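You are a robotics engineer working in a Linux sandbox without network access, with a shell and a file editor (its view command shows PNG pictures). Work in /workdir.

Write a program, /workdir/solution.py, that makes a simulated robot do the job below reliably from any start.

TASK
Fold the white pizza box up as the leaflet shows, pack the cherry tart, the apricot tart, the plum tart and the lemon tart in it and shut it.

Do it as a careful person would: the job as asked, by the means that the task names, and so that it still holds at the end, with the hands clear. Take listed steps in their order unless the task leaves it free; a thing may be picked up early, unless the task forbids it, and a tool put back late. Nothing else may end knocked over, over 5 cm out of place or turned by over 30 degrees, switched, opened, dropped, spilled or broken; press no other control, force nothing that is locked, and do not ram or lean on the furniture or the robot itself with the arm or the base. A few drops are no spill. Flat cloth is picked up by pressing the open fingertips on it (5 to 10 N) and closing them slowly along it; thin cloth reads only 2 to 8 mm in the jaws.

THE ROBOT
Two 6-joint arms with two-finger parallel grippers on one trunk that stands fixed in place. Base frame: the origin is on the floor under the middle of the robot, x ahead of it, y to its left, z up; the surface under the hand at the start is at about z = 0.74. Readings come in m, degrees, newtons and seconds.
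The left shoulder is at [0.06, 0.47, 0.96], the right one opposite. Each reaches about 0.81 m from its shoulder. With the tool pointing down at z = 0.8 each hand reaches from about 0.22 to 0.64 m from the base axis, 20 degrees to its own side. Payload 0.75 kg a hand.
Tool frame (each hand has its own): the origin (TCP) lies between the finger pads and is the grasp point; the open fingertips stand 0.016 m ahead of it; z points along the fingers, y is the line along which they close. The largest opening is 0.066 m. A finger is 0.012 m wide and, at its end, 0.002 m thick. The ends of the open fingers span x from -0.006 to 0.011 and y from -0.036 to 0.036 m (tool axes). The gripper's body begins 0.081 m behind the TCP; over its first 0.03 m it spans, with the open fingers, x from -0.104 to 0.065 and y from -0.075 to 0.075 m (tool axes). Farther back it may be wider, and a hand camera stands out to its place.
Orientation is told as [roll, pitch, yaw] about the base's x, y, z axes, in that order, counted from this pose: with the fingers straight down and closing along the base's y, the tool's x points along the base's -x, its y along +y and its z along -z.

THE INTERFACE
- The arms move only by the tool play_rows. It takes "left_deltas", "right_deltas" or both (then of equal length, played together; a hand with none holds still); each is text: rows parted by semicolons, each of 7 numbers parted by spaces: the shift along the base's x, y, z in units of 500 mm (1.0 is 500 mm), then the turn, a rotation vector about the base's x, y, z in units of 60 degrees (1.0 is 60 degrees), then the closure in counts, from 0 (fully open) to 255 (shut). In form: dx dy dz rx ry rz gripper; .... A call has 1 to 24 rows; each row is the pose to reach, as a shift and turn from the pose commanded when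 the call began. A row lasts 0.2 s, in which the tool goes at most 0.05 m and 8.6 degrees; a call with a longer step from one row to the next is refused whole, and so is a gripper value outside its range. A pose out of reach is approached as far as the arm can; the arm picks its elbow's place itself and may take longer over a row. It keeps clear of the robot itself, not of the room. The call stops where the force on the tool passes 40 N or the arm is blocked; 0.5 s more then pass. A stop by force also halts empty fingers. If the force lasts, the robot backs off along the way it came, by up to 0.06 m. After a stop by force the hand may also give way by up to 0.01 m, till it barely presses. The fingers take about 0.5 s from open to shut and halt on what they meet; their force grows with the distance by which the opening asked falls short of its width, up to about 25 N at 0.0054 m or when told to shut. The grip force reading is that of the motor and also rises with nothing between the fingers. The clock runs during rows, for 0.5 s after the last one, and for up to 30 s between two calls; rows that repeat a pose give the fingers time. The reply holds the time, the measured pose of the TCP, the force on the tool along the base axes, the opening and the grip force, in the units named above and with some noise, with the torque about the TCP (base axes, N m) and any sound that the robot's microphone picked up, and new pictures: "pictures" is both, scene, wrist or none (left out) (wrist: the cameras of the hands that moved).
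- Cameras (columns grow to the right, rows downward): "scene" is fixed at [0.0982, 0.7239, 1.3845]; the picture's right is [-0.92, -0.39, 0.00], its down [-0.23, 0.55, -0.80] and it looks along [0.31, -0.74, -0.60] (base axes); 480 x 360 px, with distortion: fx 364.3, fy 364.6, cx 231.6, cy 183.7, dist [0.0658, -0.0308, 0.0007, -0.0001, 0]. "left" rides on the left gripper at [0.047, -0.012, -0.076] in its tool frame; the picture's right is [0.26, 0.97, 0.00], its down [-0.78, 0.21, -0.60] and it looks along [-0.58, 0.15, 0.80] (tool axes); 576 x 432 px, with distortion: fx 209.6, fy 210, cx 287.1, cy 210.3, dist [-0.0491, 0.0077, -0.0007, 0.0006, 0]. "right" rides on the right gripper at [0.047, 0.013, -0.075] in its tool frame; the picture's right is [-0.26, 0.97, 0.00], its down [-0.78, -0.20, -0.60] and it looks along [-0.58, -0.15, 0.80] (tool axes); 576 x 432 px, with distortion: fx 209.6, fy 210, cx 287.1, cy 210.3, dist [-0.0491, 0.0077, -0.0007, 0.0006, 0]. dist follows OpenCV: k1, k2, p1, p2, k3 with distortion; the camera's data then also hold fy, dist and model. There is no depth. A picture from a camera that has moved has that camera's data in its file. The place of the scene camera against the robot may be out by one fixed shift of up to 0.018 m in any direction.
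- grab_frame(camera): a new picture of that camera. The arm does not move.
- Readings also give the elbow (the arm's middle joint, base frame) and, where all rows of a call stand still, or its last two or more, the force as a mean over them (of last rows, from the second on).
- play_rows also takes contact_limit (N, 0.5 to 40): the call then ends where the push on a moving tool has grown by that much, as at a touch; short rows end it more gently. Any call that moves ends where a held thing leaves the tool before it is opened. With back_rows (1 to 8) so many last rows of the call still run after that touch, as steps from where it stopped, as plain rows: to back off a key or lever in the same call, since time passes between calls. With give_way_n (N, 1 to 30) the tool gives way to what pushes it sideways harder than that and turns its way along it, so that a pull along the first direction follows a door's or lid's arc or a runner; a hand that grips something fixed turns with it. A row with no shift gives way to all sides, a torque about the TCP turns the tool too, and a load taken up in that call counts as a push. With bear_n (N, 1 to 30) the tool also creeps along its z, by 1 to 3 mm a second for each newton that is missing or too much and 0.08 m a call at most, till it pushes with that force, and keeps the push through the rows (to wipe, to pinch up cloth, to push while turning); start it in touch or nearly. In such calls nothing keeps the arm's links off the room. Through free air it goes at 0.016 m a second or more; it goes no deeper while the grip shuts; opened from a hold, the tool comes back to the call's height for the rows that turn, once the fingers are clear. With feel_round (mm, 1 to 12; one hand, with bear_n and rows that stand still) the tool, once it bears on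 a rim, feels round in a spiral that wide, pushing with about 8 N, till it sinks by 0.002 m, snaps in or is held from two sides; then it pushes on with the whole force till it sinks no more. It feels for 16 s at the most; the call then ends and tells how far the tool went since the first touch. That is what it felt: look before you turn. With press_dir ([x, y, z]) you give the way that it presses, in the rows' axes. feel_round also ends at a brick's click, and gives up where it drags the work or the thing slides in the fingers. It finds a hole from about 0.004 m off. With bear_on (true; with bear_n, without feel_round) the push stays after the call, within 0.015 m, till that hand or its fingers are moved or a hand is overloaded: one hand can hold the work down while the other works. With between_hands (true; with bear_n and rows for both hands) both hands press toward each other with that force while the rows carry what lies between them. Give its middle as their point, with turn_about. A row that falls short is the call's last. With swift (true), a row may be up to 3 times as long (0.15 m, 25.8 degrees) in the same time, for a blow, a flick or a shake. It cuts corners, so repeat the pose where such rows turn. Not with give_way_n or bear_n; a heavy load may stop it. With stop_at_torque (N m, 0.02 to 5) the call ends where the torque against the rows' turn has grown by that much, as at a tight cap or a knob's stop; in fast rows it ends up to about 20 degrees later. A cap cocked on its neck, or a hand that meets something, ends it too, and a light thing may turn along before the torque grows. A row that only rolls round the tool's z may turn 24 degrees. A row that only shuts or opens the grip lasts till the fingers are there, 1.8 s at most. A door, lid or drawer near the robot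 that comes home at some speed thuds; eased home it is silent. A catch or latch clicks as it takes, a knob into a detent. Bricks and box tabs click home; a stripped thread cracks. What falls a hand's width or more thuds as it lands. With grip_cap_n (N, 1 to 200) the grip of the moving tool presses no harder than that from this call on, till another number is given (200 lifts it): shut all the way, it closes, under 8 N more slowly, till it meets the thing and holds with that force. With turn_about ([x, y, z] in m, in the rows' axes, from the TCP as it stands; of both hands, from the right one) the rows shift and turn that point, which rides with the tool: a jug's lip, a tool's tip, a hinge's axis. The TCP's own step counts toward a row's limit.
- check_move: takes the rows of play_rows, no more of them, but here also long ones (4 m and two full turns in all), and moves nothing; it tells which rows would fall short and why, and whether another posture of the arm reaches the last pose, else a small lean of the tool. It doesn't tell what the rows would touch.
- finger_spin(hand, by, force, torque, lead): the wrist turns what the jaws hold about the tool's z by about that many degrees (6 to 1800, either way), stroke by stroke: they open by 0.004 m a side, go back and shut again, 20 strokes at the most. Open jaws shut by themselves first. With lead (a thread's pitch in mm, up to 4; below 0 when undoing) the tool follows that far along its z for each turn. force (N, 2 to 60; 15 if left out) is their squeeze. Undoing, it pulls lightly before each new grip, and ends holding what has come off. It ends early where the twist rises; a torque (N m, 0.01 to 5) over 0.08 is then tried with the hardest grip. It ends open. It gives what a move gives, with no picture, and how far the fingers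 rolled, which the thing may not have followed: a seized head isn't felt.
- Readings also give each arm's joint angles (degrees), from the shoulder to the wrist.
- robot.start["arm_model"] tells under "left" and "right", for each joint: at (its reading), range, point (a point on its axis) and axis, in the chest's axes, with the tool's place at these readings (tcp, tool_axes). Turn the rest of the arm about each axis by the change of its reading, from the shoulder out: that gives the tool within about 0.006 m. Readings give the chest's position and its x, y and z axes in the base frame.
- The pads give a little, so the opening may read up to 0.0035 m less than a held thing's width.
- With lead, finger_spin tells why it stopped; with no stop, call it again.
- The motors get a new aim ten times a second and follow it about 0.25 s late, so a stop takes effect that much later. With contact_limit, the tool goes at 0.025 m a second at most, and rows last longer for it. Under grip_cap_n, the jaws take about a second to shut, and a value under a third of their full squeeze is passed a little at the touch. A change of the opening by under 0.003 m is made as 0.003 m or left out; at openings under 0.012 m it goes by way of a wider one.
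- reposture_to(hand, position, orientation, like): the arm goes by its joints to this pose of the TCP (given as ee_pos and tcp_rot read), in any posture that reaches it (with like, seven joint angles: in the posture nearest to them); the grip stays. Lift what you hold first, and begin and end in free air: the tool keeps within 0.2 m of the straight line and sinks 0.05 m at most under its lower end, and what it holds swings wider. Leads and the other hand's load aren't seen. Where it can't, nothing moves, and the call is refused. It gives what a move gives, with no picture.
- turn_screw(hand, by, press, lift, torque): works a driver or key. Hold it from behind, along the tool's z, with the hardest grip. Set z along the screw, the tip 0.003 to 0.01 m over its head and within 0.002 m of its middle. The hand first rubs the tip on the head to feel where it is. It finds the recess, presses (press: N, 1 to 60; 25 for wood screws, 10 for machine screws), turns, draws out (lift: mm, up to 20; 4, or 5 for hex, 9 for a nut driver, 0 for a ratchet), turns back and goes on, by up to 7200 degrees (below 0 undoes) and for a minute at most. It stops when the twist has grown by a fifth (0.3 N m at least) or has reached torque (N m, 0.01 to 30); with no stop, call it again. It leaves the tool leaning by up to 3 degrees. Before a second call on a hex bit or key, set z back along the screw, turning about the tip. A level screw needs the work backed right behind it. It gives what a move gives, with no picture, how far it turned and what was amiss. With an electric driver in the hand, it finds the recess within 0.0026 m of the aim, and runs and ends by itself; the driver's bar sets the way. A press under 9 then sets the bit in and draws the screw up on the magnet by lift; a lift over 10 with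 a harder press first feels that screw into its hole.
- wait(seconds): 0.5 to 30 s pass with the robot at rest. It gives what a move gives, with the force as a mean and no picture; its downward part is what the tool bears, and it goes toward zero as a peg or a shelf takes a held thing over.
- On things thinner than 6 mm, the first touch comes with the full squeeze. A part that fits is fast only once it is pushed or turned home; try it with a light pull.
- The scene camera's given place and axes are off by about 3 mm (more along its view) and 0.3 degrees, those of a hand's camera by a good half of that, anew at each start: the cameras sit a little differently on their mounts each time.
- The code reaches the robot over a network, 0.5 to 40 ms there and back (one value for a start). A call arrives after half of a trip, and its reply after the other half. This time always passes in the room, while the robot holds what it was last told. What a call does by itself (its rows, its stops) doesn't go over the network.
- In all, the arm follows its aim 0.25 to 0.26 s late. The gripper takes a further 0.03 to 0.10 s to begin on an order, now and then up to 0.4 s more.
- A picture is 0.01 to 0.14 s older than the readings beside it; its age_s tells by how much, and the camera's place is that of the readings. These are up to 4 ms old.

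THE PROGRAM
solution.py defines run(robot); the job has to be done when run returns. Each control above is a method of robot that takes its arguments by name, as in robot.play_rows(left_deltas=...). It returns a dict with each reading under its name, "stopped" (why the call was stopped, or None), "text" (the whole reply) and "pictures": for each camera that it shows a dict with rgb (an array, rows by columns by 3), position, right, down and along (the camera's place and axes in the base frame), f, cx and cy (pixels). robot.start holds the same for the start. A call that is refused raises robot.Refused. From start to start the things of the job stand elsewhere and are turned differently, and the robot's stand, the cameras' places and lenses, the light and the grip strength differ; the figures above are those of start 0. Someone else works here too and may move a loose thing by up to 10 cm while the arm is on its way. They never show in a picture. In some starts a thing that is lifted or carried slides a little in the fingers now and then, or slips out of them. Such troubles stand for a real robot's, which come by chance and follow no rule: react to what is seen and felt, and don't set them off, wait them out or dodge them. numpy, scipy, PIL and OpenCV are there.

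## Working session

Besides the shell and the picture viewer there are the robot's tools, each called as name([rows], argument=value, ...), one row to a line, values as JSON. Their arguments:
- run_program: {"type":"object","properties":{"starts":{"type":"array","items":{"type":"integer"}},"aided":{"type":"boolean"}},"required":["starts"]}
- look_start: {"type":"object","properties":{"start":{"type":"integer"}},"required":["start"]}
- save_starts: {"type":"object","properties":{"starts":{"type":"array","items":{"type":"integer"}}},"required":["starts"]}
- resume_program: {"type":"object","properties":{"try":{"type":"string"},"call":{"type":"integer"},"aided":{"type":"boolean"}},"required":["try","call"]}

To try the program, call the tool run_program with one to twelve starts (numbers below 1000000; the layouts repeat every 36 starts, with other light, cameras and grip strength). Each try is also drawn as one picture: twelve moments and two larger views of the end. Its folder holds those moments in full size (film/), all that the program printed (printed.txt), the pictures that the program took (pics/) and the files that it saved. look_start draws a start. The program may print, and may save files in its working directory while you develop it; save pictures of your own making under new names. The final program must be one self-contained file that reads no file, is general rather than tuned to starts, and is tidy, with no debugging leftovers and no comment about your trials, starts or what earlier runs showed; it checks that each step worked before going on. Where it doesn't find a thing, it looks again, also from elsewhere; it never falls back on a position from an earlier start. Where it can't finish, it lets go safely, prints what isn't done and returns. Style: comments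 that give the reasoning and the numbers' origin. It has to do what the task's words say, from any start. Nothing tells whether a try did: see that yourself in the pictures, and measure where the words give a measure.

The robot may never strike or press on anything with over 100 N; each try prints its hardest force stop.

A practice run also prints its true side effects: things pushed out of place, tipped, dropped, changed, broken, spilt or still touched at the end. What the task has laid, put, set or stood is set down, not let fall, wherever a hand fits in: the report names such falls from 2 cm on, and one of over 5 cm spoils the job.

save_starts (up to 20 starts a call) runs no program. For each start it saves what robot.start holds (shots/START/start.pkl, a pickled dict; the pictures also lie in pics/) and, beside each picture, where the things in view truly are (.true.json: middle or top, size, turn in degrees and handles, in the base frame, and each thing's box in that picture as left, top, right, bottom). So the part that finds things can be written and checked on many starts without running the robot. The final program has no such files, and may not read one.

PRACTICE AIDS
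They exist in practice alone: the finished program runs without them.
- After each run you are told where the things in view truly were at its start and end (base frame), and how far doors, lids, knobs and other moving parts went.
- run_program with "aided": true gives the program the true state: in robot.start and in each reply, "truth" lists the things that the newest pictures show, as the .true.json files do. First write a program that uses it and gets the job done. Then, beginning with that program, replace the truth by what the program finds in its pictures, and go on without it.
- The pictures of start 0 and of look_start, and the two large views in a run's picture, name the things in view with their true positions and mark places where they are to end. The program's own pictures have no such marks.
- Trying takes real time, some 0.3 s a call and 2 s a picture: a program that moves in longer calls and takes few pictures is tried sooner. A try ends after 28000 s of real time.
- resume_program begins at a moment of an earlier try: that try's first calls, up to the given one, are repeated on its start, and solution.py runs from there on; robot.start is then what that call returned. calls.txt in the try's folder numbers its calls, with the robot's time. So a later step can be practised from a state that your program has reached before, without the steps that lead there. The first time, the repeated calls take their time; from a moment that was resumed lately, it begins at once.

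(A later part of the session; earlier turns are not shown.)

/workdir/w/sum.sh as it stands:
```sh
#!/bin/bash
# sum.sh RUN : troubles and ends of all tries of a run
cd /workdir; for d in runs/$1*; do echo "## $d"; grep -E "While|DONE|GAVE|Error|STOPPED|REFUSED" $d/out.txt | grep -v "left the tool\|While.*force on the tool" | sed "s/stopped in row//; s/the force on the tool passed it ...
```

run_program(starts=[78,79,80,81,82,83,84,85,86,87,88,89], aided=true)

```text
start 78: the program ran to its end; ended at 1280 s after 741 calls; force stops 1, the hardest at 40 N; side effects: none; picture: runs/133_start78/film.png
truly, at the start (base frame, m): white pizza box middle [0.36, -0.021, 0.741], turned 14.0 degrees; cherry tart middle [0.297, 0.38, 0.751], turned -155.0 degrees; white pizza box inside top [0.36, -0.019, 0.743], turned 14.0 degrees; apricot tart middle [0.497, -0.394, 0.751], turned -89.0 degrees; plum tart middle [0.618, 0.338, 0.751], turned 84.0 degrees; lemon tart middle [0.584, -0.266, 0.751], turned 89.0 degrees; white pizza box front wall middle [0.388, -0.138, 0.741], turned to -0.0 degrees (shut 90.0, open 0.0); white pizza box wall top middle [0.395, -0.165, 0.741], turned to -0.0 degrees (shut 90.0, open 0.0); white pizza box inner wall middle [0.401, -0.191, 0.741], turned to 0.0 degrees (shut 90.0, open 0.0); white pizza box left front ear middle [0.276, -0.167, 0.741], turned to -0.0 degrees (shut 90.0, open 0.0); white pizza box right front ear middle [0.501, -0.113, 0.741], turned to -0.0 degrees (shut 90.0, open 0.0); white pizza box left side middle [0.248, -0.048, 0.741], turned to 0.0 degrees (shut 90.0, open 0.0); white pizza box right side middle [0.473, 0.006, 0.741], turned to 0.0 degrees (shut 90.0, open 0.0); white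 pizza box left back ear middle [0.22, 0.069, 0.741], turned to 0.0 degrees (shut 90.0, open 0.0); white pizza box back wall middle [0.332, 0.097, 0.741], turned to -0.0 degrees (shut 90.0, open 0.0); white pizza box left lid wing middle [0.201, 0.187, 0.741], turned to 0.0 degrees (shut 90.0, open 0.0)
truly, at the end (base frame, m): white pizza box inside top [0.417, -0.041, 0.743], turned -2.0 degrees; white pizza box wall top middle [0.413, -0.136, 0.79], turned to 87.0 degrees (shut 90.0, open 0.0); white pizza box front wall middle [0.413, -0.14, 0.766], turned to 89.4 degrees (shut 90.0, open 0.0); white pizza box inner wall middle [0.413, -0.133, 0.766], turned to 92.3 degrees (shut 90.0, open 0.0); white pizza box lid flap middle [0.413, -0.128, 0.763], turned to 85.5 degrees (shut 90.0, open 0.0)
truly, parts that move: white pizza box front wall turns from 90 (shut) to 0 (open) degrees: -0 at the start, -0.2 to 89.9 on the way, 89.4 at the end; white pizza box wall top turns from 90 (shut) to 0 (open) degrees: -0 at the start, -0.4 to 106.7 on the way, 87 at the end; white pizza box inner wall turns from 90 (shut) to 0 (open) degrees: 0 at the start, 0 to 108.6 on the way, 92.3 at the end; white pizza box left front ear turns from 90 (shut) to 0 (open) degrees: -0 at the start, -8.9 to 148 on the way, 89.6 at the end; white pizza box right front ear turns from 90 (shut) to 0 (open) degrees: -0 at the start, -9.7 to 150.1 on the way, 89.6 at the end; white pizza box left side turns from 90 (shut) to 0 (open) degrees: 0 at the start, 0 to 141.2 on the way, 89.5 at the end; white pizza box right side turns from 90 (shut) to 0 (open) degrees: 0 at the start, 0 to 141.8 on the way, 89.5 at the end; white pizza box left back ear turns from 90 (shut) to 0 (open) degrees: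 0 at the start, -9 to 163.1 on the way, 89.4 at the end

start 79: the program ran to its end; ended at 1307 s after 765 calls; force stops 1, the hardest at 40 N; side effects: none; picture: runs/133_start79/film.png
truly, at the start (base frame, m): white pizza box middle [0.466, 0.008, 0.741], turned -176.0 degrees; cherry tart middle [0.402, 0.375, 0.751], turned -140.0 degrees; white pizza box inside top [0.466, 0.006, 0.743], turned -176.0 degrees; apricot tart middle [0.303, -0.55, 0.751], turned 148.0 degrees; plum tart middle [0.541, 0.276, 0.751], turned 121.0 degrees; lemon tart middle [0.259, -0.217, 0.751], turned 74.0 degrees; white pizza box right front ear middle [0.342, 0.122, 0.741], turned to -0.0 degrees (shut 90.0, open 0.0); white pizza box right side middle [0.35, 0.0, 0.741], turned to 0.0 degrees (shut 90.0, open 0.0); white pizza box front wall middle [0.458, 0.128, 0.741], turned to -0.0 degrees (shut 90.0, open 0.0); white pizza box wall top middle [0.456, 0.155, 0.741], turned to -0.0 degrees (shut 90.0, open 0.0); white pizza box inner wall middle [0.454, 0.182, 0.741], turned to 0.0 degrees (shut 90.0, open 0.0); white pizza box right back ear middle [0.358, -0.12, 0.741], turned to 0.0 degrees (shut 90.0, open 0.0); white pizza box right lid wing middle [0.375, -0.238, 0.741], turned to 0.0 degrees (shut 90.0, open 0.0); white pizza box left front ear middle [0.573, 0.137, 0.741], turned to -0.0 degrees (shut 90.0, open 0.0); white pizza box back wall middle [0.473, -0.113, 0.741], turned to -0.0 degrees (shut 90.0, open 0.0); white pizza box lid middle [0.481, -0.228, 0.741], turned to 0.0 degrees (shut 90.0, open 0.0)
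truly, at the end (base frame, m): white pizza box middle [0.422, 0.033, 0.741], turned -178.0 degrees; white pizza box inside top [0.422, 0.031, 0.743], turned -178.0 degrees; white pizza box wall top middle [0.419, 0.127, 0.79], turned to 86.9 degrees (shut 90.0, open 0.0); white pizza box front wall middle [0.419, 0.13, 0.766], turned to 89.4 degrees (shut 90.0, open 0.0); white pizza box inner wall middle [0.419, 0.123, 0.766], turned to 92.3 degrees (shut 90.0, open 0.0); white pizza box back wall middle [0.426, -0.064, 0.766], turned to 87.5 degrees (shut 90.0, open 0.0)
truly, parts that move: white pizza box right front ear turns from 90 (shut) to 0 (open) degrees: -0 at the start, -8.9 to 147.4 on the way, 89.6 at the end; white pizza box right side turns from 90 (shut) to 0 (open) degrees: 0 at the start, 0 to 141.4 on the way, 89.6 at the end; white pizza box front wall turns from 90 (shut) to 0 (open) degrees: -0 at the start, -0.2 to 91 on the way, 89.4 at the end; white pizza box wall top turns from 90 (shut) to 0 (open) degrees: -0 at the start, -0.3 to 108.4 on the way, 86.9 at the end; white pizza box inner wall turns from 90 (shut) to 0 (open) degrees: 0 at the start, 0 to 108.8 on the way, 92.3 at the end; white pizza box right back ear turns from 90 (shut) to 0 (open) degrees: 0 at the start, -9 to 163.4 on the way, 89.4 at the end; white pizza box right lid wing turns from 90 (shut) to 0 (open) degrees: 0 at the start, 0 to 160.6 on the way, 87.8 at the end; white pizza box left front ear turns from 90 (shut) to 0 (open) degrees: -0 at the start, -8.5 to 147.9 on the way, 89.6 at the end

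start 80: the program ran to its end; ended at 1177 s after 685 calls; force stops 2, the hardest at 40 N; side effects: none; picture: runs/133_start80/film.png
truly, at the start (base frame, m): white pizza box middle [0.41, -0.125, 0.741], turned -2.0 degrees; cherry tart middle [0.361, 0.388, 0.751], turned -47.0 degrees; white pizza box inside top [0.41, -0.123, 0.743], turned -2.0 degrees; apricot tart middle [0.45, -0.415, 0.751], turned 57.0 degrees; plum tart middle [0.538, 0.393, 0.751], turned 169.0 degrees; lemon tart middle [0.56, -0.455, 0.751], turned -56.0 degrees; white pizza box front wall middle [0.405, -0.246, 0.741], turned to -0.0 degrees (shut 90.0, open 0.0); white pizza box wall top middle [0.404, -0.273, 0.741], turned to -0.0 degrees (shut 90.0, open 0.0); white pizza box left front ear middle [0.289, -0.243, 0.741], turned to -0.0 degrees (shut 90.0, open 0.0); white pizza box inner wall middle [0.403, -0.3, 0.741], turned to 0.0 degrees (shut 90.0, open 0.0); white pizza box left side middle [0.294, -0.121, 0.741], turned to 0.0 degrees (shut 90.0, open 0.0); white pizza box right front ear middle [0.52, -0.252, 0.741], turned to -0.0 degrees (shut 90.0, open 0.0); white pizza box right side middle [0.525, -0.129, 0.741], turned to 0.0 degrees (shut 90.0, open 0.0); white pizza box left lid wing middle [0.313, 0.118, 0.741], turned to 0.0 degrees (shut 90.0, open 0.0); white pizza box left back ear middle [0.299, -0.001, 0.741], turned to 0.0 degrees (shut 90.0, open 0.0); white pizza box back wall middle [0.414, -0.004, 0.741], turned to -0.0 degrees (shut 90.0, open 0.0)
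truly, at the end (base frame, m): white pizza box inside top [0.415, -0.039, 0.743], turned -2.0 degrees; white pizza box wall top middle [0.412, -0.135, 0.79], turned to 84.1 degrees (shut 90.0, open 0.0); white pizza box front wall middle [0.412, -0.138, 0.766], turned to 89.4 degrees (shut 90.0, open 0.0); white pizza box inner wall middle [0.412, -0.131, 0.767], turned to 95.2 degrees (shut 90.0, open 0.0); white pizza box back wall middle [0.419, 0.057, 0.766], turned to 87.5 degrees (shut 90.0, open 0.0)
truly, parts that move: white pizza box front wall turns from 90 (shut) to 0 (open) degrees: -0 at the start, -0.2 to 89.9 on the way, 89.4 at the end; white pizza box wall top turns from 90 (shut) to 0 (open) degrees: -0 at the start, -0.2 to 106.5 on the way, 84.1 at the end; white pizza box left front ear turns from 90 (shut) to 0 (open) degrees: -0 at the start, -8 to 150.1 on the way, 89.6 at the end; white pizza box inner wall turns from 90 (shut) to 0 (open) degrees: 0 at the start, 0 to 108.7 on the way, 95.2 at the end; white pizza box left side turns from 90 (shut) to 0 (open) degrees: 0 at the start, 0 to 140.6 on the way, 89.6 at the end; white pizza box right front ear turns from 90 (shut) to 0 (open) degrees: -0 at the start, -6.5 to 148.2 on the way, 89.6 at the end; white pizza box right side turns from 90 (shut) to 0 (open) degrees: 0 at the start, 0 to 139.6 on the way, 89.6 at the end; white pizza box left lid wing turns from 90 (shut) to 0 (open) degrees: 0 at the start, 0 to 158.3 on the way, 87.8 at the end

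start 81: the program ran to its end; ended at 1420 s after 844 calls; force stops 1, the hardest at 46 N; side effects: none; picture: runs/133_start81/film.png
truly, at the start (base frame, m): white pizza box middle [0.467, -0.075, 0.741], turned 30.0 degrees; cherry tart middle [0.284, 0.322, 0.751], turned -102.0 degrees; white pizza box inside top [0.466, -0.074, 0.743], turned 30.0 degrees; apricot tart middle [0.272, -0.454, 0.751], turned -13.0 degrees; plum tart middle [0.498, 0.282, 0.751], turned 88.0 degrees; lemon tart middle [0.567, -0.411, 0.751], turned -80.0 degrees; white pizza box left side middle [0.367, -0.134, 0.741], turned to 0.0 degrees (shut 90.0, open 0.0); white pizza box left front ear middle [0.429, -0.239, 0.741], turned to -0.0 degrees (shut 90.0, open 0.0); white pizza box left lid wing middle [0.254, 0.078, 0.741], turned to 0.0 degrees (shut 90.0, open 0.0); white pizza box lid middle [0.347, 0.129, 0.741], turned to 0.0 degrees (shut 90.0, open 0.0); white pizza box front wall middle [0.528, -0.179, 0.741], turned to -0.0 degrees (shut 90.0, open 0.0); white pizza box left back ear middle [0.306, -0.03, 0.741], turned to 0.0 degrees (shut 90.0, open 0.0); white pizza box wall top middle [0.542, -0.203, 0.741], turned to -0.0 degrees (shut 90.0, open 0.0); white pizza box back wall middle [0.406, 0.029, 0.741], turned to -0.0 degrees (shut 90.0, open 0.0); white pizza box lid flap middle [0.291, 0.224, 0.741], turned to 0.0 degrees (shut 90.0, open 0.0); white pizza box inner wall middle [0.555, -0.226, 0.741], turned to 0.0 degrees (shut 90.0, open 0.0)
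truly, at the end (base frame, m): white pizza box inside top [0.419, -0.041, 0.743], turned -4.0 degrees; white pizza box wall top middle [0.412, -0.136, 0.79], turned to 85.1 degrees (shut 90.0, open 0.0); white pizza box front wall middle [0.412, -0.139, 0.766], turned to 89.4 degrees (shut 90.0, open 0.0); white pizza box inner wall middle [0.413, -0.132, 0.766], turned to 94.5 degrees (shut 90.0, open 0.0)
truly, parts that move: white pizza box left side turns from 90 (shut) to 0 (open) degrees: 0 at the start, 0 to 141.1 on the way, 89.6 at the end; white pizza box left front ear turns from 90 (shut) to 0 (open) degrees: -0 at the start, -8.3 to 147.1 on the way, 89.6 at the end; white pizza box left lid wing turns from 90 (shut) to 0 (open) degrees: 0 at the start, 0 to 160.8 on the way, 87.9 at the end; white pizza box lid turns from 90 (shut) to 0 (open) degrees: 0 at the start, -1.4 to 94.6 on the way, 94.6 at the end; white pizza box front wall turns from 90 (shut) to 0 (open) degrees: -0 at the start, -0.2 to 89.9 on the way, 89.4 at the end; white pizza box left back ear turns from 90 (shut) to 0 (open) degrees: 0 at the start, -8.4 to 168.4 on the way, 89.4 at the end; white pizza box wall top turns from 90 (shut) to 0 (open) degrees: -0 at the start, -0.4 to 106.8 on the way, 85.1 at the end; white pizza box back wall turns from 90 (shut) to 0 (open) degrees: -0 at the start, -0.6 to 90.5 on the way, 87.5 at the end

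start 82: the program ran to its end; ended at 1187 s after 672 calls; force stops 0; side effects: none; picture: runs/133_start82/film.png
truly, at the start (base frame, m): white pizza box middle [0.432, -0.053, 0.741], turned 10.0 degrees; cherry tart middle [0.443, 0.393, 0.751], turned 131.0 degrees; white pizza box inside top [0.432, -0.051, 0.743], turned 10.0 degrees; apricot tart middle [0.433, -0.47, 0.751], turned 135.0 degrees; plum tart middle [0.68, 0.244, 0.751], turned -71.0 degrees; lemon tart middle [0.567, -0.39, 0.751], turned -132.0 degrees; white pizza box left back ear middle [0.297, 0.045, 0.741], turned to 0.0 degrees (shut 90.0, open 0.0); white pizza box back wall middle [0.411, 0.066, 0.741], turned to -0.0 degrees (shut 90.0, open 0.0); white pizza box left lid wing middle [0.286, 0.164, 0.741], turned to 0.0 degrees (shut 90.0, open 0.0); white pizza box lid middle [0.39, 0.18, 0.741], turned to 0.0 degrees (shut 90.0, open 0.0); white pizza box left side middle [0.318, -0.073, 0.741], turned to 0.0 degrees (shut 90.0, open 0.0); white pizza box right back ear middle [0.524, 0.086, 0.741], turned to 0.0 degrees (shut 90.0, open 0.0); white pizza box left front ear middle [0.34, -0.194, 0.741], turned to -0.0 degrees (shut 90.0, open 0.0); white pizza box right lid wing middle [0.494, 0.201, 0.741], turned to 0.0 degrees (shut 90.0, open 0.0); white pizza box lid flap middle [0.371, 0.289, 0.741], turned to 0.0 degrees (shut 90.0, open 0.0); white pizza box right side middle [0.546, -0.032, 0.741], turned to 0.0 degrees (shut 90.0, open 0.0)
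truly, at the end (base frame, m): white pizza box wall top middle [0.409, -0.128, 0.79], turned to 83.3 degrees (shut 90.0, open 0.0); white pizza box front wall middle [0.409, -0.131, 0.766], turned to 89.4 degrees (shut 90.0, open 0.0); white pizza box inner wall middle [0.409, -0.124, 0.767], turned to 95.8 degrees (shut 90.0, open 0.0); white pizza box back wall middle [0.422, 0.062, 0.766], turned to 87.8 degrees (shut 90.0, open 0.0)
truly, parts that move: white pizza box left back ear turns from 90 (shut) to 0 (open) degrees: 0 at the start, -9 to 166.4 on the way, 89.4 at the end; white pizza box back wall turns from 90 (shut) to 0 (open) degrees: -0 at the start, -1.4 to 90.5 on the way, 87.8 at the end; white pizza box left lid wing turns from 90 (shut) to 0 (open) degrees: 0 at the start, 0 to 157.6 on the way, 87.8 at the end; white pizza box lid turns from 90 (shut) to 0 (open) degrees: 0 at the start, -1.3 to 94.3 on the way, 94.3 at the end; white pizza box left side turns from 90 (shut) to 0 (open) degrees: 0 at the start, 0 to 141.2 on the way, 89.6 at the end; white pizza box right back ear turns from 90 (shut) to 0 (open) degrees: 0 at the start, -8 to 168.5 on the way, 89.7 at the end; white pizza box left front ear turns from 90 (shut) to 0 (open) degrees: -0 at the start, -8.9 to 149.4 on the way, 89.6 at the end; white pizza box right lid wing turns from 90 (shut) to 0 (open) degrees: 0 at the start, 0 to 160.6 on the way, 87.8 at the end

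start 83: the program ran to its end; ended at 1301 s after 755 calls; force stops 0; side effects: none; picture: runs/133_start83/film.png
truly, at the start (base frame, m): white pizza box middle [0.327, -0.037, 0.741], turned 29.0 degrees; cherry tart middle [0.229, 0.396, 0.751], turned 72.0 degrees; white pizza box inside top [0.326, -0.035, 0.743], turned 29.0 degrees; apricot tart middle [0.435, -0.352, 0.751], turned -98.0 degrees; plum tart middle [0.385, 0.301, 0.751], turned -84.0 degrees; lemon tart middle [0.341, -0.356, 0.751], turned 24.0 degrees; white pizza box inner wall middle [0.412, -0.19, 0.741], turned to 0.0 degrees (shut 90.0, open 0.0); white pizza box wall top middle [0.399, -0.166, 0.741], turned to -0.0 degrees (shut 90.0, open 0.0); white pizza box front wall middle [0.386, -0.143, 0.741], turned to -0.0 degrees (shut 90.0, open 0.0); white pizza box left front ear middle [0.286, -0.2, 0.741], turned to -0.0 degrees (shut 90.0, open 0.0); white pizza box right back ear middle [0.37, 0.124, 0.741], turned to 0.0 degrees (shut 90.0, open 0.0); white pizza box back wall middle [0.269, 0.069, 0.741], turned to -0.0 degrees (shut 90.0, open 0.0); white pizza box right front ear middle [0.488, -0.088, 0.741], turned to -0.0 degrees (shut 90.0, open 0.0); white pizza box right lid wing middle [0.304, 0.224, 0.741], turned to 0.0 degrees (shut 90.0, open 0.0); white pizza box left side middle [0.226, -0.093, 0.741], turned to 0.0 degrees (shut 90.0, open 0.0); white pizza box lid middle [0.213, 0.17, 0.741], turned to -0.0 degrees (shut 90.0, open 0.0)
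truly, at the end (base frame, m): white pizza box inside top [0.417, -0.031, 0.743], turned 0.0 degrees; white pizza box wall top middle [0.417, -0.127, 0.79], turned to 85.0 degrees (shut 90.0, open 0.0); white pizza box front wall middle [0.417, -0.13, 0.766], turned to 89.4 degrees (shut 90.0, open 0.0); white pizza box inner wall middle [0.417, -0.123, 0.766], turned to 94.2 degrees (shut 90.0, open 0.0); white pizza box back wall middle [0.417, 0.065, 0.766], turned to 87.5 degrees (shut 90.0, open 0.0)
truly, parts that move: white pizza box inner wall turns from 90 (shut) to 0 (open) degrees: 0 at the start, 0 to 108.4 on the way, 94.2 at the end; white pizza box wall top turns from 90 (shut) to 0 (open) degrees: -0 at the start, -0.4 to 107.9 on the way, 85 at the end; white pizza box front wall turns from 90 (shut) to 0 (open) degrees: -0 at the start, -0.2 to 89.9 on the way, 89.4 at the end; white pizza box left front ear turns from 90 (shut) to 0 (open) degrees: -0 at the start, -8.5 to 147.7 on the way, 89.6 at the end; white pizza box right back ear turns from 90 (shut) to 0 (open) degrees: 0 at the start, -7.7 to 167.8 on the way, 89.5 at the end; white pizza box back wall turns from 90 (shut) to 0 (open) degrees: -0 at the start, -0.4 to 90.5 on the way, 87.5 at the end; white pizza box right front ear turns from 90 (shut) to 0 (open) degrees: -0 at the start, -7.6 to 149.3 on the way, 89.6 at the end; white pizza box right lid wing turns from 90 (shut) to 0 (open) degrees: 0 at the start, 0 to 159.5 on the way, 87.8 at the end

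start 84: the program ran to its end; ended at 1345 s after 780 calls; force stops 0; side effects: none; picture: runs/133_start84/film.png
truly, at the start (base frame, m): white pizza box middle [0.41, -0.096, 0.741], turned -6.0 degrees; cherry tart middle [0.405, 0.335, 0.751], turned 80.0 degrees; white pizza box inside top [0.41, -0.094, 0.743], turned -6.0 degrees; apricot tart middle [0.291, -0.424, 0.751], turned -165.0 degrees; plum tart middle [0.596, 0.324, 0.751], turned -14.0 degrees; lemon tart middle [0.373, -0.407, 0.751], turned 12.0 degrees; white pizza box left back ear middle [0.308, 0.036, 0.741], turned to 0.0 degrees (shut 90.0, open 0.0); white pizza box left lid wing middle [0.33, 0.153, 0.741], turned to 0.0 degrees (shut 90.0, open 0.0); white pizza box back wall middle [0.423, 0.024, 0.741], turned to -0.0 degrees (shut 90.0, open 0.0); white pizza box lid middle [0.435, 0.139, 0.741], turned to 0.0 degrees (shut 90.0, open 0.0); white pizza box left side middle [0.295, -0.084, 0.741], turned to 0.0 degrees (shut 90.0, open 0.0); white pizza box inner wall middle [0.392, -0.27, 0.741], turned to 0.0 degrees (shut 90.0, open 0.0); white pizza box lid flap middle [0.446, 0.249, 0.741], turned to 0.0 degrees (shut 90.0, open 0.0); white pizza box wall top middle [0.395, -0.243, 0.741], turned to -0.0 degrees (shut 90.0, open 0.0); white pizza box right lid wing middle [0.54, 0.131, 0.741], turned to 0.0 degrees (shut 90.0, open 0.0); white pizza box front wall middle [0.397, -0.216, 0.741], turned to -0.0 degrees (shut 90.0, open 0.0)
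truly, at the end (base frame, m): white pizza box inside top [0.416, -0.042, 0.743], turned -2.0 degrees; white pizza box wall top middle [0.413, -0.137, 0.79], turned to 88.3 degrees (shut 90.0, open 0.0); white pizza box front wall middle [0.413, -0.14, 0.766], turned to 89.4 degrees (shut 90.0, open 0.0); white pizza box inner wall middle [0.413, -0.133, 0.766], turned to 90.9 degrees (shut 90.0, open 0.0)
truly, parts that move: white pizza box left back ear turns from 90 (shut) to 0 (open) degrees: 0 at the start, -8.7 to 167.1 on the way, 90.4 at the end; white pizza box left lid wing turns from 90 (shut) to 0 (open) degrees: 0 at the start, 0 to 160 on the way, 87.8 at the end; white pizza box back wall turns from 90 (shut) to 0 (open) degrees: -0 at the start, -0.2 to 90.5 on the way, 88 at the end; white pizza box lid turns from 90 (shut) to 0 (open) degrees: 0 at the start, -1.3 to 94.1 on the way, 94.1 at the end; white pizza box left side turns from 90 (shut) to 0 (open) degrees: 0 at the start, 0 to 140.8 on the way, 89.6 at the end; white pizza box inner wall turns from 90 (shut) to 0 (open) degrees: 0 at the start, 0 to 109.9 on the way, 90.9 at the end; white pizza box lid flap turns from 90 (shut) to 0 (open) degrees: 0 at the start, 0 to 107.2 on the way, 85.7 at the end; white pizza box wall top turns from 90 (shut) to 0 (open) degrees: -0 at the start, -0.5 to 106.2 on the way, 88.3 at the end

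start 85: the program ran to its end; ended at 1264 s after 734 calls; force stops 0; side effects: none; picture: runs/133_start85/film.png
truly, at the start (base frame, m): white pizza box middle [0.478, -0.02, 0.741], turned 18.0 degrees; cherry tart middle [0.337, 0.39, 0.751], turned 130.0 degrees; white pizza box inside top [0.477, -0.018, 0.743], turned 18.0 degrees; apricot tart middle [0.343, -0.406, 0.751], turned 6.0 degrees; plum tart middle [0.517, 0.395, 0.751], turned -109.0 degrees; lemon tart middle [0.419, -0.315, 0.751], turned -156.0 degrees; white pizza box lid middle [0.406, 0.206, 0.741], turned to 0.0 degrees (shut 90.0, open 0.0); white pizza box left lid wing middle [0.304, 0.177, 0.741], turned to 0.0 degrees (shut 90.0, open 0.0); white pizza box back wall middle [0.441, 0.096, 0.741], turned to -0.0 degrees (shut 90.0, open 0.0); white pizza box left back ear middle [0.331, 0.06, 0.741], turned to 0.0 degrees (shut 90.0, open 0.0); white pizza box lid flap middle [0.373, 0.311, 0.741], turned to 0.0 degrees (shut 90.0, open 0.0); white pizza box right lid wing middle [0.506, 0.241, 0.741], turned to 0.0 degrees (shut 90.0, open 0.0); white pizza box right back ear middle [0.551, 0.13, 0.741], turned to 0.0 degrees (shut 90.0, open 0.0); white pizza box left side middle [0.367, -0.055, 0.741], turned to 0.0 degrees (shut 90.0, open 0.0); white pizza box left front ear middle [0.405, -0.171, 0.741], turned to -0.0 degrees (shut 90.0, open 0.0); white pizza box front wall middle [0.514, -0.135, 0.741], turned to -0.0 degrees (shut 90.0, open 0.0)
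truly, at the end (base frame, m): white pizza box inside top [0.419, -0.036, 0.743], turned -3.0 degrees; white pizza box wall top middle [0.415, -0.131, 0.79], turned to 84.1 degrees (shut 90.0, open 0.0); white pizza box front wall middle [0.415, -0.134, 0.766], turned to 89.4 degrees (shut 90.0, open 0.0); white pizza box inner wall middle [0.415, -0.127, 0.767], turned to 95.1 degrees (shut 90.0, open 0.0)
truly, parts that move: white pizza box lid turns from 90 (shut) to 0 (open) degrees: 0 at the start, -1.4 to 94.6 on the way, 94.6 at the end; white pizza box left lid wing turns from 90 (shut) to 0 (open) degrees: 0 at the start, 0 to 159.9 on the way, 87.8 at the end; white pizza box back wall turns from 90 (shut) to 0 (open) degrees: -0 at the start, -0.3 to 90.5 on the way, 87.5 at the end; white pizza box left back ear turns from 90 (shut) to 0 (open) degrees: 0 at the start, -7.2 to 164.2 on the way, 89.6 at the end; white pizza box lid flap turns from 90 (shut) to 0 (open) degrees: 0 at the start, 0 to 107.9 on the way, 85 at the end; white pizza box right lid wing turns from 90 (shut) to 0 (open) degrees: 0 at the start, 0 to 160.9 on the way, 88.2 at the end; white pizza box right back ear turns from 90 (shut) to 0 (open) degrees: 0 at the start, -10.5 to 169.2 on the way, 89.6 at the end; white pizza box left side turns from 90 (shut) to 0 (open) degrees: 0 at the start, 0 to 140.1 on the way, 89.6 at the end

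start 86: the program ran to its end; ended at 1296 s after 747 calls; force stops 0; side effects: none; picture: runs/133_start86/film.png
truly, at the start (base frame, m): white pizza box middle [0.38, -0.098, 0.741], turned 9.0 degrees; cherry tart middle [0.341, 0.334, 0.751], turned -112.0 degrees; white pizza box inside top [0.38, -0.096, 0.743], turned 9.0 degrees; apricot tart middle [0.334, -0.409, 0.751], turned 45.0 degrees; plum tart middle [0.495, 0.304, 0.751], turned -120.0 degrees; lemon tart middle [0.455, -0.398, 0.751], turned -22.0 degrees; white pizza box lid middle [0.343, 0.135, 0.741], turned to 0.0 degrees (shut 90.0, open 0.0); white pizza box right lid wing middle [0.447, 0.155, 0.741], turned to 0.0 degrees (shut 90.0, open 0.0); white pizza box inner wall middle [0.408, -0.271, 0.741], turned to 0.0 degrees (shut 90.0, open 0.0); white pizza box back wall middle [0.361, 0.021, 0.741], turned to -0.0 degrees (shut 90.0, open 0.0); white pizza box wall top middle [0.404, -0.244, 0.741], turned to -0.0 degrees (shut 90.0, open 0.0); white pizza box right back ear middle [0.475, 0.039, 0.741], turned to 0.0 degrees (shut 90.0, open 0.0); white pizza box front wall middle [0.399, -0.217, 0.741], turned to -0.0 degrees (shut 90.0, open 0.0); white pizza box lid flap middle [0.325, 0.245, 0.741], turned to 0.0 degrees (shut 90.0, open 0.0); white pizza box left front ear middle [0.285, -0.237, 0.741], turned to -0.0 degrees (shut 90.0, open 0.0); white pizza box left lid wing middle [0.238, 0.122, 0.741], turned to 0.0 degrees (shut 90.0, open 0.0)
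truly, at the end (base frame, m): white pizza box inside top [0.407, -0.041, 0.743], turned -4.0 degrees; white pizza box wall top middle [0.4, -0.136, 0.79], turned to 83.9 degrees (shut 90.0, open 0.0); white pizza box front wall middle [0.4, -0.139, 0.766], turned to 89.4 degrees (shut 90.0, open 0.0); white pizza box inner wall middle [0.4, -0.132, 0.767], turned to 95.3 degrees (shut 90.0, open 0.0)
truly, parts that move: white pizza box lid turns from 90 (shut) to 0 (open) degrees: 0 at the start, -1.3 to 94.2 on the way, 94.2 at the end; white pizza box right lid wing turns from 90 (shut) to 0 (open) degrees: 0 at the start, 0 to 159.9 on the way, 87.7 at the end; white pizza box inner wall turns from 90 (shut) to 0 (open) degrees: 0 at the start, 0 to 108.3 on the way, 95.3 at the end; white pizza box back wall turns from 90 (shut) to 0 (open) degrees: -0 at the start, -0.8 to 90.5 on the way, 87.5 at the end; white pizza box wall top turns from 90 (shut) to 0 (open) degrees: -0 at the start, -0.2 to 111.1 on the way, 83.9 at the end; white pizza box right back ear turns from 90 (shut) to 0 (open) degrees: 0 at the start, -8.9 to 169.2 on the way, 89.5 at the end; white pizza box front wall turns from 90 (shut) to 0 (open) degrees: -0 at the start, -0.2 to 90.5 on the way, 89.4 at the end; white pizza box lid flap turns from 90 (shut) to 0 (open) degrees: 0 at the start, 0 to 103.4 on the way, 85.4 at the end

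start 87: the program ran to its end; ended at 1443 s after 1078 calls; force stops 0; side effects: none; picture: runs/133_start87/film.png
truly, at the start (base frame, m): white pizza box middle [0.462, 0.102, 0.741], turned 8.0 degrees; cherry tart middle [0.431, 0.541, 0.751], turned -93.0 degrees; white pizza box inside top [0.462, 0.104, 0.743], turned 8.0 degrees; apricot tart middle [0.498, -0.236, 0.751], turned -40.0 degrees; plum tart middle [0.614, 0.501, 0.751], turned 6.0 degrees; lemon tart middle [0.607, -0.351, 0.751], turned 52.0 degrees; white pizza box left front ear middle [0.364, -0.035, 0.741], turned to -0.0 degrees (shut 90.0, open 0.0); white pizza box left side middle [0.348, 0.086, 0.741], turned to 0.0 degrees (shut 90.0, open 0.0); white pizza box front wall middle [0.479, -0.018, 0.741], turned to -0.0 degrees (shut 90.0, open 0.0); white pizza box wall top middle [0.482, -0.045, 0.741], turned to -0.0 degrees (shut 90.0, open 0.0); white pizza box inner wall middle [0.486, -0.071, 0.741], turned to 0.0 degrees (shut 90.0, open 0.0); white pizza box lid middle [0.43, 0.336, 0.741], turned to 0.0 degrees (shut 90.0, open 0.0); white pizza box back wall middle [0.446, 0.222, 0.741], turned to -0.0 degrees (shut 90.0, open 0.0); white pizza box left lid wing middle [0.325, 0.325, 0.741], turned to 0.0 degrees (shut 90.0, open 0.0); white pizza box right lid wing middle [0.534, 0.354, 0.741], turned to 0.0 degrees (shut 90.0, open 0.0); white pizza box lid flap middle [0.415, 0.446, 0.741], turned to 0.0 degrees (shut 90.0, open 0.0)
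truly, at the end (base frame, m): white pizza box middle [0.423, -0.105, 0.742], turned -6.0 degrees; cherry tart middle [0.431, 0.541, 0.751], turned -93.0 degrees; white pizza box inside top [0.423, -0.103, 0.743], turned -6.0 degrees; apricot tart middle [0.516, -0.384, 0.751], turned -67.0 degrees; plum tart middle [0.614, 0.501, 0.751], turned 6.0 degrees; lemon tart middle [0.607, -0.351, 0.751], turned 52.0 degrees; white pizza box front wall middle [0.411, -0.225, 0.742], turned to 0.2 degrees (shut 90.0, open 0.0); white pizza box wall top middle [0.408, -0.253, 0.742], turned to 0.4 degrees (shut 90.0, open 0.0); white pizza box right front ear middle [0.514, -0.237, 0.762], turned to 0.0 degrees (shut 90.0, open 0.0); white pizza box right side middle [0.526, -0.115, 0.762], turned to 58.8 degrees (shut 90.0, open 0.0); white pizza box inner wall middle [0.406, -0.279, 0.742], turned to 0.0 degrees (shut 90.0, open 0.0); white pizza box left front ear middle [0.296, -0.216, 0.742], turned to 0.0 degrees (shut 90.0, open 0.0); white pizza box left side middle [0.308, -0.094, 0.742], turned to 0.2 degrees (shut 90.0, open 0.0); white pizza box back wall middle [0.434, 0.015, 0.742], turned to -0.0 degrees (shut 90.0, open 0.0); white pizza box right back ear middle [0.538, 0.004, 0.762], turned to 0.0 degrees (shut 90.0, open 0.0); white pizza box left back ear middle [0.319, 0.026, 0.742], turned to 0.1 degrees (shut 90.0, open 0.0)
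truly, parts that move: white pizza box left front ear turns from 90 (shut) to 0 (open) degrees: -0 at the start, -0 to -0 on the way, 0 at the end; white pizza box left side turns from 90 (shut) to 0 (open) degrees: 0 at the start, 0 to 0.2 on the way, 0.2 at the end; white pizza box front wall turns from 90 (shut) to 0 (open) degrees: -0 at the start, -0.1 to 0.3 on the way, 0.2 at the end; white pizza box wall top turns from 90 (shut) to 0 (open) degrees: -0 at the start, -0 to 0.5 on the way, 0.4 at the end; white pizza box inner wall turns from 90 (shut) to 0 (open) degrees: 0 at the start, 0 to 0 on the way, 0 at the end; white pizza box lid turns from 90 (shut) to 0 (open) degrees: 0 at the start, 0 to 0.1 on the way, 0 at the end; white pizza box back wall turns from 90 (shut) to 0 (open) degrees: -0 at the start, -0.1 to -0 on the way, -0 at the end; white pizza box left lid wing turns from 90 (shut) to 0 (open) degrees: 0 at the start, 0 to 0.5 on the way, 0.5 at the end

start 88: the program ran to its end; ended at 1273 s after 736 calls; force stops 1, the hardest at 40 N; side effects: none; picture: runs/133_start88/film.png
truly, at the start (base frame, m): white pizza box middle [0.332, -0.021, 0.741], turned 5.0 degrees; cherry tart middle [0.284, 0.434, 0.751], turned 54.0 degrees; white pizza box inside top [0.331, -0.019, 0.743], turned 5.0 degrees; apricot tart middle [0.412, -0.323, 0.751], turned 23.0 degrees; plum tart middle [0.503, 0.346, 0.751], turned 16.0 degrees; lemon tart middle [0.311, -0.349, 0.751], turned 172.0 degrees; white pizza box back wall middle [0.321, 0.099, 0.741], turned to -0.0 degrees (shut 90.0, open 0.0); white pizza box lid middle [0.311, 0.215, 0.741], turned to 0.0 degrees (shut 90.0, open 0.0); white pizza box right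 back ear middle [0.436, 0.109, 0.741], turned to 0.0 degrees (shut 90.0, open 0.0); white pizza box left back ear middle [0.206, 0.089, 0.741], turned to 0.0 degrees (shut 90.0, open 0.0); white pizza box right lid wing middle [0.416, 0.227, 0.741], turned to 0.0 degrees (shut 90.0, open 0.0); white pizza box left lid wing middle [0.205, 0.209, 0.741], turned to 0.0 degrees (shut 90.0, open 0.0); white pizza box front wall middle [0.342, -0.141, 0.741], turned to -0.0 degrees (shut 90.0, open 0.0); white pizza box wall top middle [0.344, -0.168, 0.741], turned to -0.0 degrees (shut 90.0, open 0.0); white pizza box inner wall middle [0.347, -0.195, 0.741], turned to 0.0 degrees (shut 90.0, open 0.0); white pizza box right side middle [0.447, -0.011, 0.741], turned to 0.0 degrees (shut 90.0, open 0.0)
truly, at the end (base frame, m): white pizza box inside top [0.407, -0.034, 0.743], turned -1.0 degrees; white pizza box wall top middle [0.404, -0.129, 0.79], turned to 85.9 degrees (shut 90.0, open 0.0); white pizza box front wall middle [0.404, -0.132, 0.766], turned to 89.4 degrees (shut 90.0, open 0.0); white pizza box inner wall middle [0.404, -0.125, 0.766], turned to 93.4 degrees (shut 90.0, open 0.0); white pizza box back wall middle [0.409, 0.062, 0.766], turned to 87.7 degrees (shut 90.0, open 0.0)
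truly, parts that move: white pizza box back wall turns from 90 (shut) to 0 (open) degrees: -0 at the start, -0.7 to 90.5 on the way, 87.7 at the end; white pizza box lid turns from 90 (shut) to 0 (open) degrees: 0 at the start, -1.4 to 94.3 on the way, 94.3 at the end; white pizza box right back ear turns from 90 (shut) to 0 (open) degrees: 0 at the start, -10.7 to 168.9 on the way, 89.4 at the end; white pizza box left back ear turns from 90 (shut) to 0 (open) degrees: 0 at the start, -8.4 to 161.8 on the way, 89.4 at the end; white pizza box right lid wing turns from 90 (shut) to 0 (open) degrees: 0 at the start, 0 to 158.6 on the way, 87.8 at the end; white pizza box left lid wing turns from 90 (shut) to 0 (open) degrees: 0 at the start, 0 to 157.1 on the way, 87.8 at the end; white pizza box front wall turns from 90 (shut) to 0 (open) degrees: -0 at the start, -0.2 to 90.7 on the way, 89.4 at the end; white pizza box wall top turns from 90 (shut) to 0 (open) degrees: -0 at the start, -0.5 to 107 on the way, 85.9 at the end

start 89: the program ran to its end; ended at 1344 s after 790 calls; force stops 0; side effects: none; picture: runs/133_start89/film.png
truly, at the start (base frame, m): white pizza box middle [0.372, -0.104, 0.741], turned -12.0 degrees; cherry tart middle [0.541, 0.301, 0.751], turned 111.0 degrees; white pizza box inside top [0.372, -0.103, 0.743], turned -12.0 degrees; apricot tart middle [0.298, -0.385, 0.751], turned 17.0 degrees; plum tart middle [0.218, 0.31, 0.751], turned 177.0 degrees; lemon tart middle [0.55, -0.266, 0.751], turned 175.0 degrees; white pizza box left lid wing middle [0.319, 0.152, 0.741], turned to 0.0 degrees (shut 90.0, open 0.0); white pizza box lid middle [0.422, 0.127, 0.741], turned to 0.0 degrees (shut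 90.0, open 0.0); white pizza box right front ear middle [0.459, -0.248, 0.741], turned to -0.0 degrees (shut 90.0, open 0.0); white pizza box left back ear middle [0.285, 0.037, 0.741], turned to 0.0 degrees (shut 90.0, open 0.0); white pizza box front wall middle [0.346, -0.223, 0.741], turned to -0.0 degrees (shut 90.0, open 0.0); white pizza box wall top middle [0.341, -0.249, 0.741], turned to -0.0 degrees (shut 90.0, open 0.0); white pizza box inner wall middle [0.335, -0.276, 0.741], turned to 0.0 degrees (shut 90.0, open 0.0); white pizza box back wall middle [0.397, 0.014, 0.741], turned to -0.0 degrees (shut 90.0, open 0.0); white pizza box right side middle [0.485, -0.129, 0.741], turned to 0.0 degrees (shut 90.0, open 0.0); white pizza box lid flap middle [0.445, 0.235, 0.741], turned to 0.0 degrees (shut 90.0, open 0.0)
truly, at the end (base frame, m): white pizza box inside top [0.412, -0.034, 0.743], turned -3.0 degrees; white pizza box wall top middle [0.408, -0.129, 0.79], turned to 84.8 degrees (shut 90.0, open 0.0); white pizza box front wall middle [0.407, -0.132, 0.766], turned to 89.4 degrees (shut 90.0, open 0.0); white pizza box inner wall middle [0.408, -0.125, 0.767], turned to 94.5 degrees (shut 90.0, open 0.0); white pizza box back wall middle [0.417, 0.062, 0.766], turned to 87.5 degrees (shut 90.0, open 0.0)
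truly, parts that move: white pizza box left lid wing turns from 90 (shut) to 0 (open) degrees: 0 at the start, 0 to 160.6 on the way, 87.8 at the end; white pizza box lid turns from 90 (shut) to 0 (open) degrees: 0 at the start, -1.4 to 94.6 on the way, 94.6 at the end; white pizza box right front ear turns from 90 (shut) to 0 (open) degrees: -0 at the start, -7.8 to 149.6 on the way, 89.6 at the end; white pizza box left back ear turns from 90 (shut) to 0 (open) degrees: 0 at the start, -9.8 to 165.5 on the way, 89.6 at the end; white pizza box front wall turns from 90 (shut) to 0 (open) degrees: -0 at the start, -0.2 to 91.5 on the way, 89.4 at the end; white pizza box wall top turns from 90 (shut) to 0 (open) degrees: -0 at the start, -0.7 to 106.5 on the way, 84.8 at the end; white pizza box inner wall turns from 90 (shut) to 0 (open) degrees: 0 at the start, -0.1 to 108.9 on the way, 94.5 at the end; white pizza box back wall turns from 90 (shut) to 0 (open) degrees: -0 at the start, -0.5 to 90.5 on the way, 87.5 at the end
```

```bash
cd /workdir; bash w/sum.sh 133 8; echo; cut -c1-170 runs/133_start87/out.txt | head -70
```

```text
## runs/133_start78
      1 While raising the sides: the box has slid from its station.
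      1 534 STOPPED ['set_to', 'bite']  5 (left hand): F 40 N 
      1 DONE 737 pics 165 real 809 {'front': 89, 'top': 87, 'inner': 92, 'back': 88, 'lid': 94, 'flap': 86, 
## runs/133_start79
      1 174 STOPPED ['set_to', 'bite']  5 (left hand): F 40 N 
      1 While packing the apricot tart: the apricot tart has been moved.
      1 DONE 761 pics 166 real 818 {'front': 89, 'top': 87, 'inner': 92, 'back': 88, 'lid': 95, 'flap': 85, 
## runs/133_start80
      1 85 STOPPED ['set_to', 'stand_up']  2 (right hand): F 40 N 
      1 464 STOPPED ['set_to', 'bite']  3 (left hand): F 40 N 
      1 DONE 681 pics 147 real 741 {'front': 89, 'top': 84, 'inner': 95, 'back': 88, 'lid': 95, 'flap': 85, 
## runs/133_start81
      1 While folding the lid's wings: the box has slid from its station.
      1 473 STOPPED ['centre', 'drag']  5 (left hand): F 46 N 
      1 DONE 840 pics 198 real 920 {'front': 89, 'top': 85, 'inner': 94, 'back': 88, 'lid': 95, 'flap': 85, 
## runs/133_start82
      1 DONE 668 pics 147 real 746 {'front': 89, 'top': 83, 'inner': 96, 'back': 88, 'lid': 94, 'flap': 86, 
## runs/133_start83
      1 DONE 751 pics 163 real 809 {'front': 89, 'top': 85, 'inner': 94, 'back': 88, 'lid': 95, 'flap': 85, 
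## runs/133_start84
      1 DONE 776 pics 163 real 820 {'front': 89, 'top': 88, 'inner': 91, 'back': 88, 'lid': 94, 'flap': 86, 
## runs/133_start85
      1 DONE 730 pics 161 real 797 {'front': 89, 'top': 84, 'inner': 95, 'back': 88, 'lid': 95, 'flap': 85, 
## runs/133_start86
      1 While folding the lid's wings: the box has slid from its station.
      1 DONE 743 pics 164 real 784 {'front': 89, 'top': 84, 'inner': 95, 'back': 88, 'lid': 94, 'flap': 85, 
## runs/133_start87
      1 While placing the blank: the apricot tart has been moved.
      9 While bending the side+: a pose is out of the right hand's reach.
      1 While raising the sides: the side+ does not stay up.
     12 While bending the side+: a pose is out of the right hand's reach.
      1 While raising the sides: the side+ does not stay up.
     12 While bending the side+: a pose is out of the right hand's reach.
      1 While raising the sides: the side+ does not stay up.
     12 While bending the side+: a pose is out of the right hand's reach.
## runs/133_start88
      1 501 STOPPED ['set_to', 'bite']  4 (left hand): F 40 N 
      1 While bending the flap: the flap is not between the fingers.
      1 While folding the lid's flap: the box has slid from its station.
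      1 DONE 732 pics 159 real 806 {'front': 89, 'top': 86, 'inner': 93, 'back': 88, 'lid': 94, 'flap': 85, 
## runs/133_start89
      1 While placing the blank: the cherry tart has been moved.
      1 DONE 786 pics 170 real 830 {'front': 89, 'top': 85, 'inner': 94, 'back': 88, 'lid': 95, 'flap': 85, 

== STEP 0 finding the blank and learning how the arms stand call 0 t0 real 0 level 0.0 0.0 
3   calibrate/find_blank slr q1.00 box 463 101 7.8 err 1.1 -1.1 -0.2 play 0.04
3   calibrate/find_blank slr q0.49 box 435 267 185.9 err -27.2 164.8 177.9 play 0.05
3   calibrate/find_blank slr q1.00 box 465 101 7.8 err 2.6 -1.1 -0.2 play 0.04
3   calibrate/find_blank slr q0.33 box 441 269 185.7 err -21.1 167.4 177.7 play 0.04
3   calibrate/find_blank slr q1.00 box 464 102 7.8 err 1.8 0.2 -0.2 play 0.04
3   calibrate/find_blank slr q0.50 box 437 270 185.7 err -25.4 167.7 177.7 play 0.06
3   calibrate/find_blank slr q1.00 box 462 102 7.8 err 0.4 0.2 -0.2 play 0.04
3   calibrate/find_blank slr q0.49 box 430 269 186.8 err -31.6 166.7 178.8 play 0.06
3   calibrate/find_blank slr q1.00 box 462 101 7.8 err -0.3 -1.1 -0.2 play 0.04
3   calibrate/find_blank slr q0.48 box 428 266 187.3 err -33.7 163.6 179.3 play 0.05
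3   calibrate/find_blank slr q1.00 box 462 100 7.8 err 0.4 -2.4 -0.2 play 0.04
3   calibrate/find_blank slr q0.49 box 430 263 187.2 err -32.0 161.5 179.2 play 0.05
3   calibrate/find_blank slr q1.00 box 464 100 7.8 err 1.9 -2.4 -0.2 play 0.04
3   calibrate/find_blank slr q0.49 box 437 264 185.9 err -25.4 162.1 177.9 play 0.05
10   calibrate/observe slr q1.00 box 464 103 7.9 err 2.4 1.2 -0.1 play 0.07
13   calibrate/observe lr q1.00 box 465 104 7.9 err 2.9 2.4 -0.1 play 0.09
   tips left True [-0.4  0.4  0.3] -> [ 0.4  2.8 -1. ]
   tips right True [ 0.3  0.6 -0.5] -> [0.4 0.7 1.4]
== STEP 1 placing the blank call 13 t20 real 77 level 0.0 0.0 edge 0.299
While placing the blank: the apricot tart has been moved.
64   <module>/find_box_again slr q1.00 box 464 104 7.9 err 1.7 2.4 -0.1 play 0.07
64   <module>/find_box_again slr q1.00 box 464 105 7.9 err 1.5 2.6 -0.1 play 0.07
84   drag/observe lr q0.96 box 464 104 7.8 err 2.0 2.1 -0.2 play 0.16
95   centre/drag slr q1.00 box 436 -99 -4.8 err 0.7 -0.0 0.2 play 0.18
95   centre/drag slr q1.00 box 436 -98 -4.7 err 1.1 1.2 0.3 play 0.18
95   centre/drag slr q1.00 box 436 -96 -4.7 err 1.4 2.5 0.3 play 0.18
95   centre/drag slr q1.00 box 437 -95 -4.7 err 1.8 3.8 0.3 play 0.18
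95   centre/drag slr q1.00 box 437 -94 -4.6 err 2.2 5.1 0.4 play 0.17
95   centre/drag slr q0.27 box 441 -49 -4.7 err 6.1 50.0 0.3 play 0.24
95   centre/drag slr q0.20 box 440 -44 -4.8 err 5.5 54.6 0.2 play 0.22
95   centre/drag slr q0.15 box 439 22 2.6 err 4.4 121.5 7.6 play 0.22
95   centre/drag slr q0.17 box 438 24 3.9 err 2.9 122.9 8.9 play 0.19
95   centre/drag slr q0.17 box 438 25 4.5 err 2.9 124.1 9.5 play 0.17
95   centre/drag slr q0.15 box 440 26 6.4 err 4.7 125.0 11.4 play 0.15
95   centre/drag slr q0.08 box 442 61 3.0 err 6.7 160.1 8.0 play 0.16
95   centre/drag slr q0.08 box 444 70 3.2 err 8.5 169.2 8.2 play 0.14
95   centre/drag slr q0.03 box 467 87 9.3 err 31.8 185.5 14.3 play 0.14
95   centre/drag slr q0.04 box 474 101 12.0 err 39.2 200.1 17.0 play 0.20
100   drag/observe lr q1.00 box 436 -99 -4.8 err 0.5 0.2 0.2 play 0.18
107   centre/drag slr q1.00 box 429 -110 -5.9 err 0.9 0.1 0.1 play 0.16
107   centre/drag slr q1.00 box 429 -109 -5.8 err 1.4 0.7 0.2 play 0.16
107   centre/drag slr q1.00 box 430 -109 -5.8 err 1.9 1.3 0.2 play 0.15
== STEP 2 raising the sides call 107 t147 real 182 level 0.0 0.0 
113   measure/observe rr q0.99 box 431 -109 -5.8 err 2.7 1.3 0.2 play 0.21
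122 STOPPED ['set_to', 'bite'] stopped in row 3 (right hand): the held thing left the tool; the commanded pose is now the measured one
130   measure/observe rr q0.98 box 432 -107 -5.7 err 2.8 0.8 0.3 side+=7.4~1(7.4) play 0.24
146   measure/observe rr q0.98 box 429 -106 -5.4 err 3.4 1.0 0.6 side+=27.3~1(27.0) play 0.27
162   measure/observe rr q0.98 box 427 -104 -5.5 err 4.0 1.2 0.5 side+=58.6~0(58.8) play 0.33
While bending the side+: a pose is out of the right hand's reach.
169   measure/observe rr q0.98 box 427 -104 -5.6 err 3.6 1.2 0.4 play 0.20
While bending the side+: a pose is out of the right hand's reach.
176   measure/observe rr q0.98 box 426 -104 -5.6 err 3.4 1.2 0.4 play 0.19
While bending the side+: a pose is out of the right hand's reach.
183   measure/observe rr q0.98 box 427 -104 -5.5 err 3.7 1.2 0.5 play 0.15
While bending the side+: a pose is out of the right hand's reach.
190   measure/observe rr q0.98 box 427 -104 -5.6 err 3.7 1.2 0.4 play 0.15
While bending the side+: a pose is out of the right hand's reach.
197   measure/observe rr q0.98 box 427 -104 -5.5 err 4.0 1.2 0.5 play 0.12
While bending the side+: a pose is out of the right hand's reach.
204   measure/observe rr q0.98 box 427 -104 -5.5 err 4.0 1.2 0.5 play 0.11
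While bending the side+: a pose is out of the right hand's reach.
211   measure/observe rr q0.98 box 426 -104 -5.5 err 3.3 0.9 0.5 play 0.07
While bending the side+: a pose is out of the right hand's reach.
218   measure/observe rr q0.98 box 427 -104 -5.6 err 3.5 1.3 0.4 play 0.06
While bending the side+: a pose is out of the right hand's reach.
While raising the sides: the side+ does not stay up.
230   <module>/find_box_again slr q1.00 box 425 -104 -5.4 err 1.9 0.5 0.6 play 0.08
230   <module>/find_box_again slr q1.00 box 425 -105 -5.4 err 1.7 0.5 0.6 play 0.08
236   measure/observe rr q0.98 box 426 -104 -5.6 err 3.2 1.4 0.4 play 0.07
```

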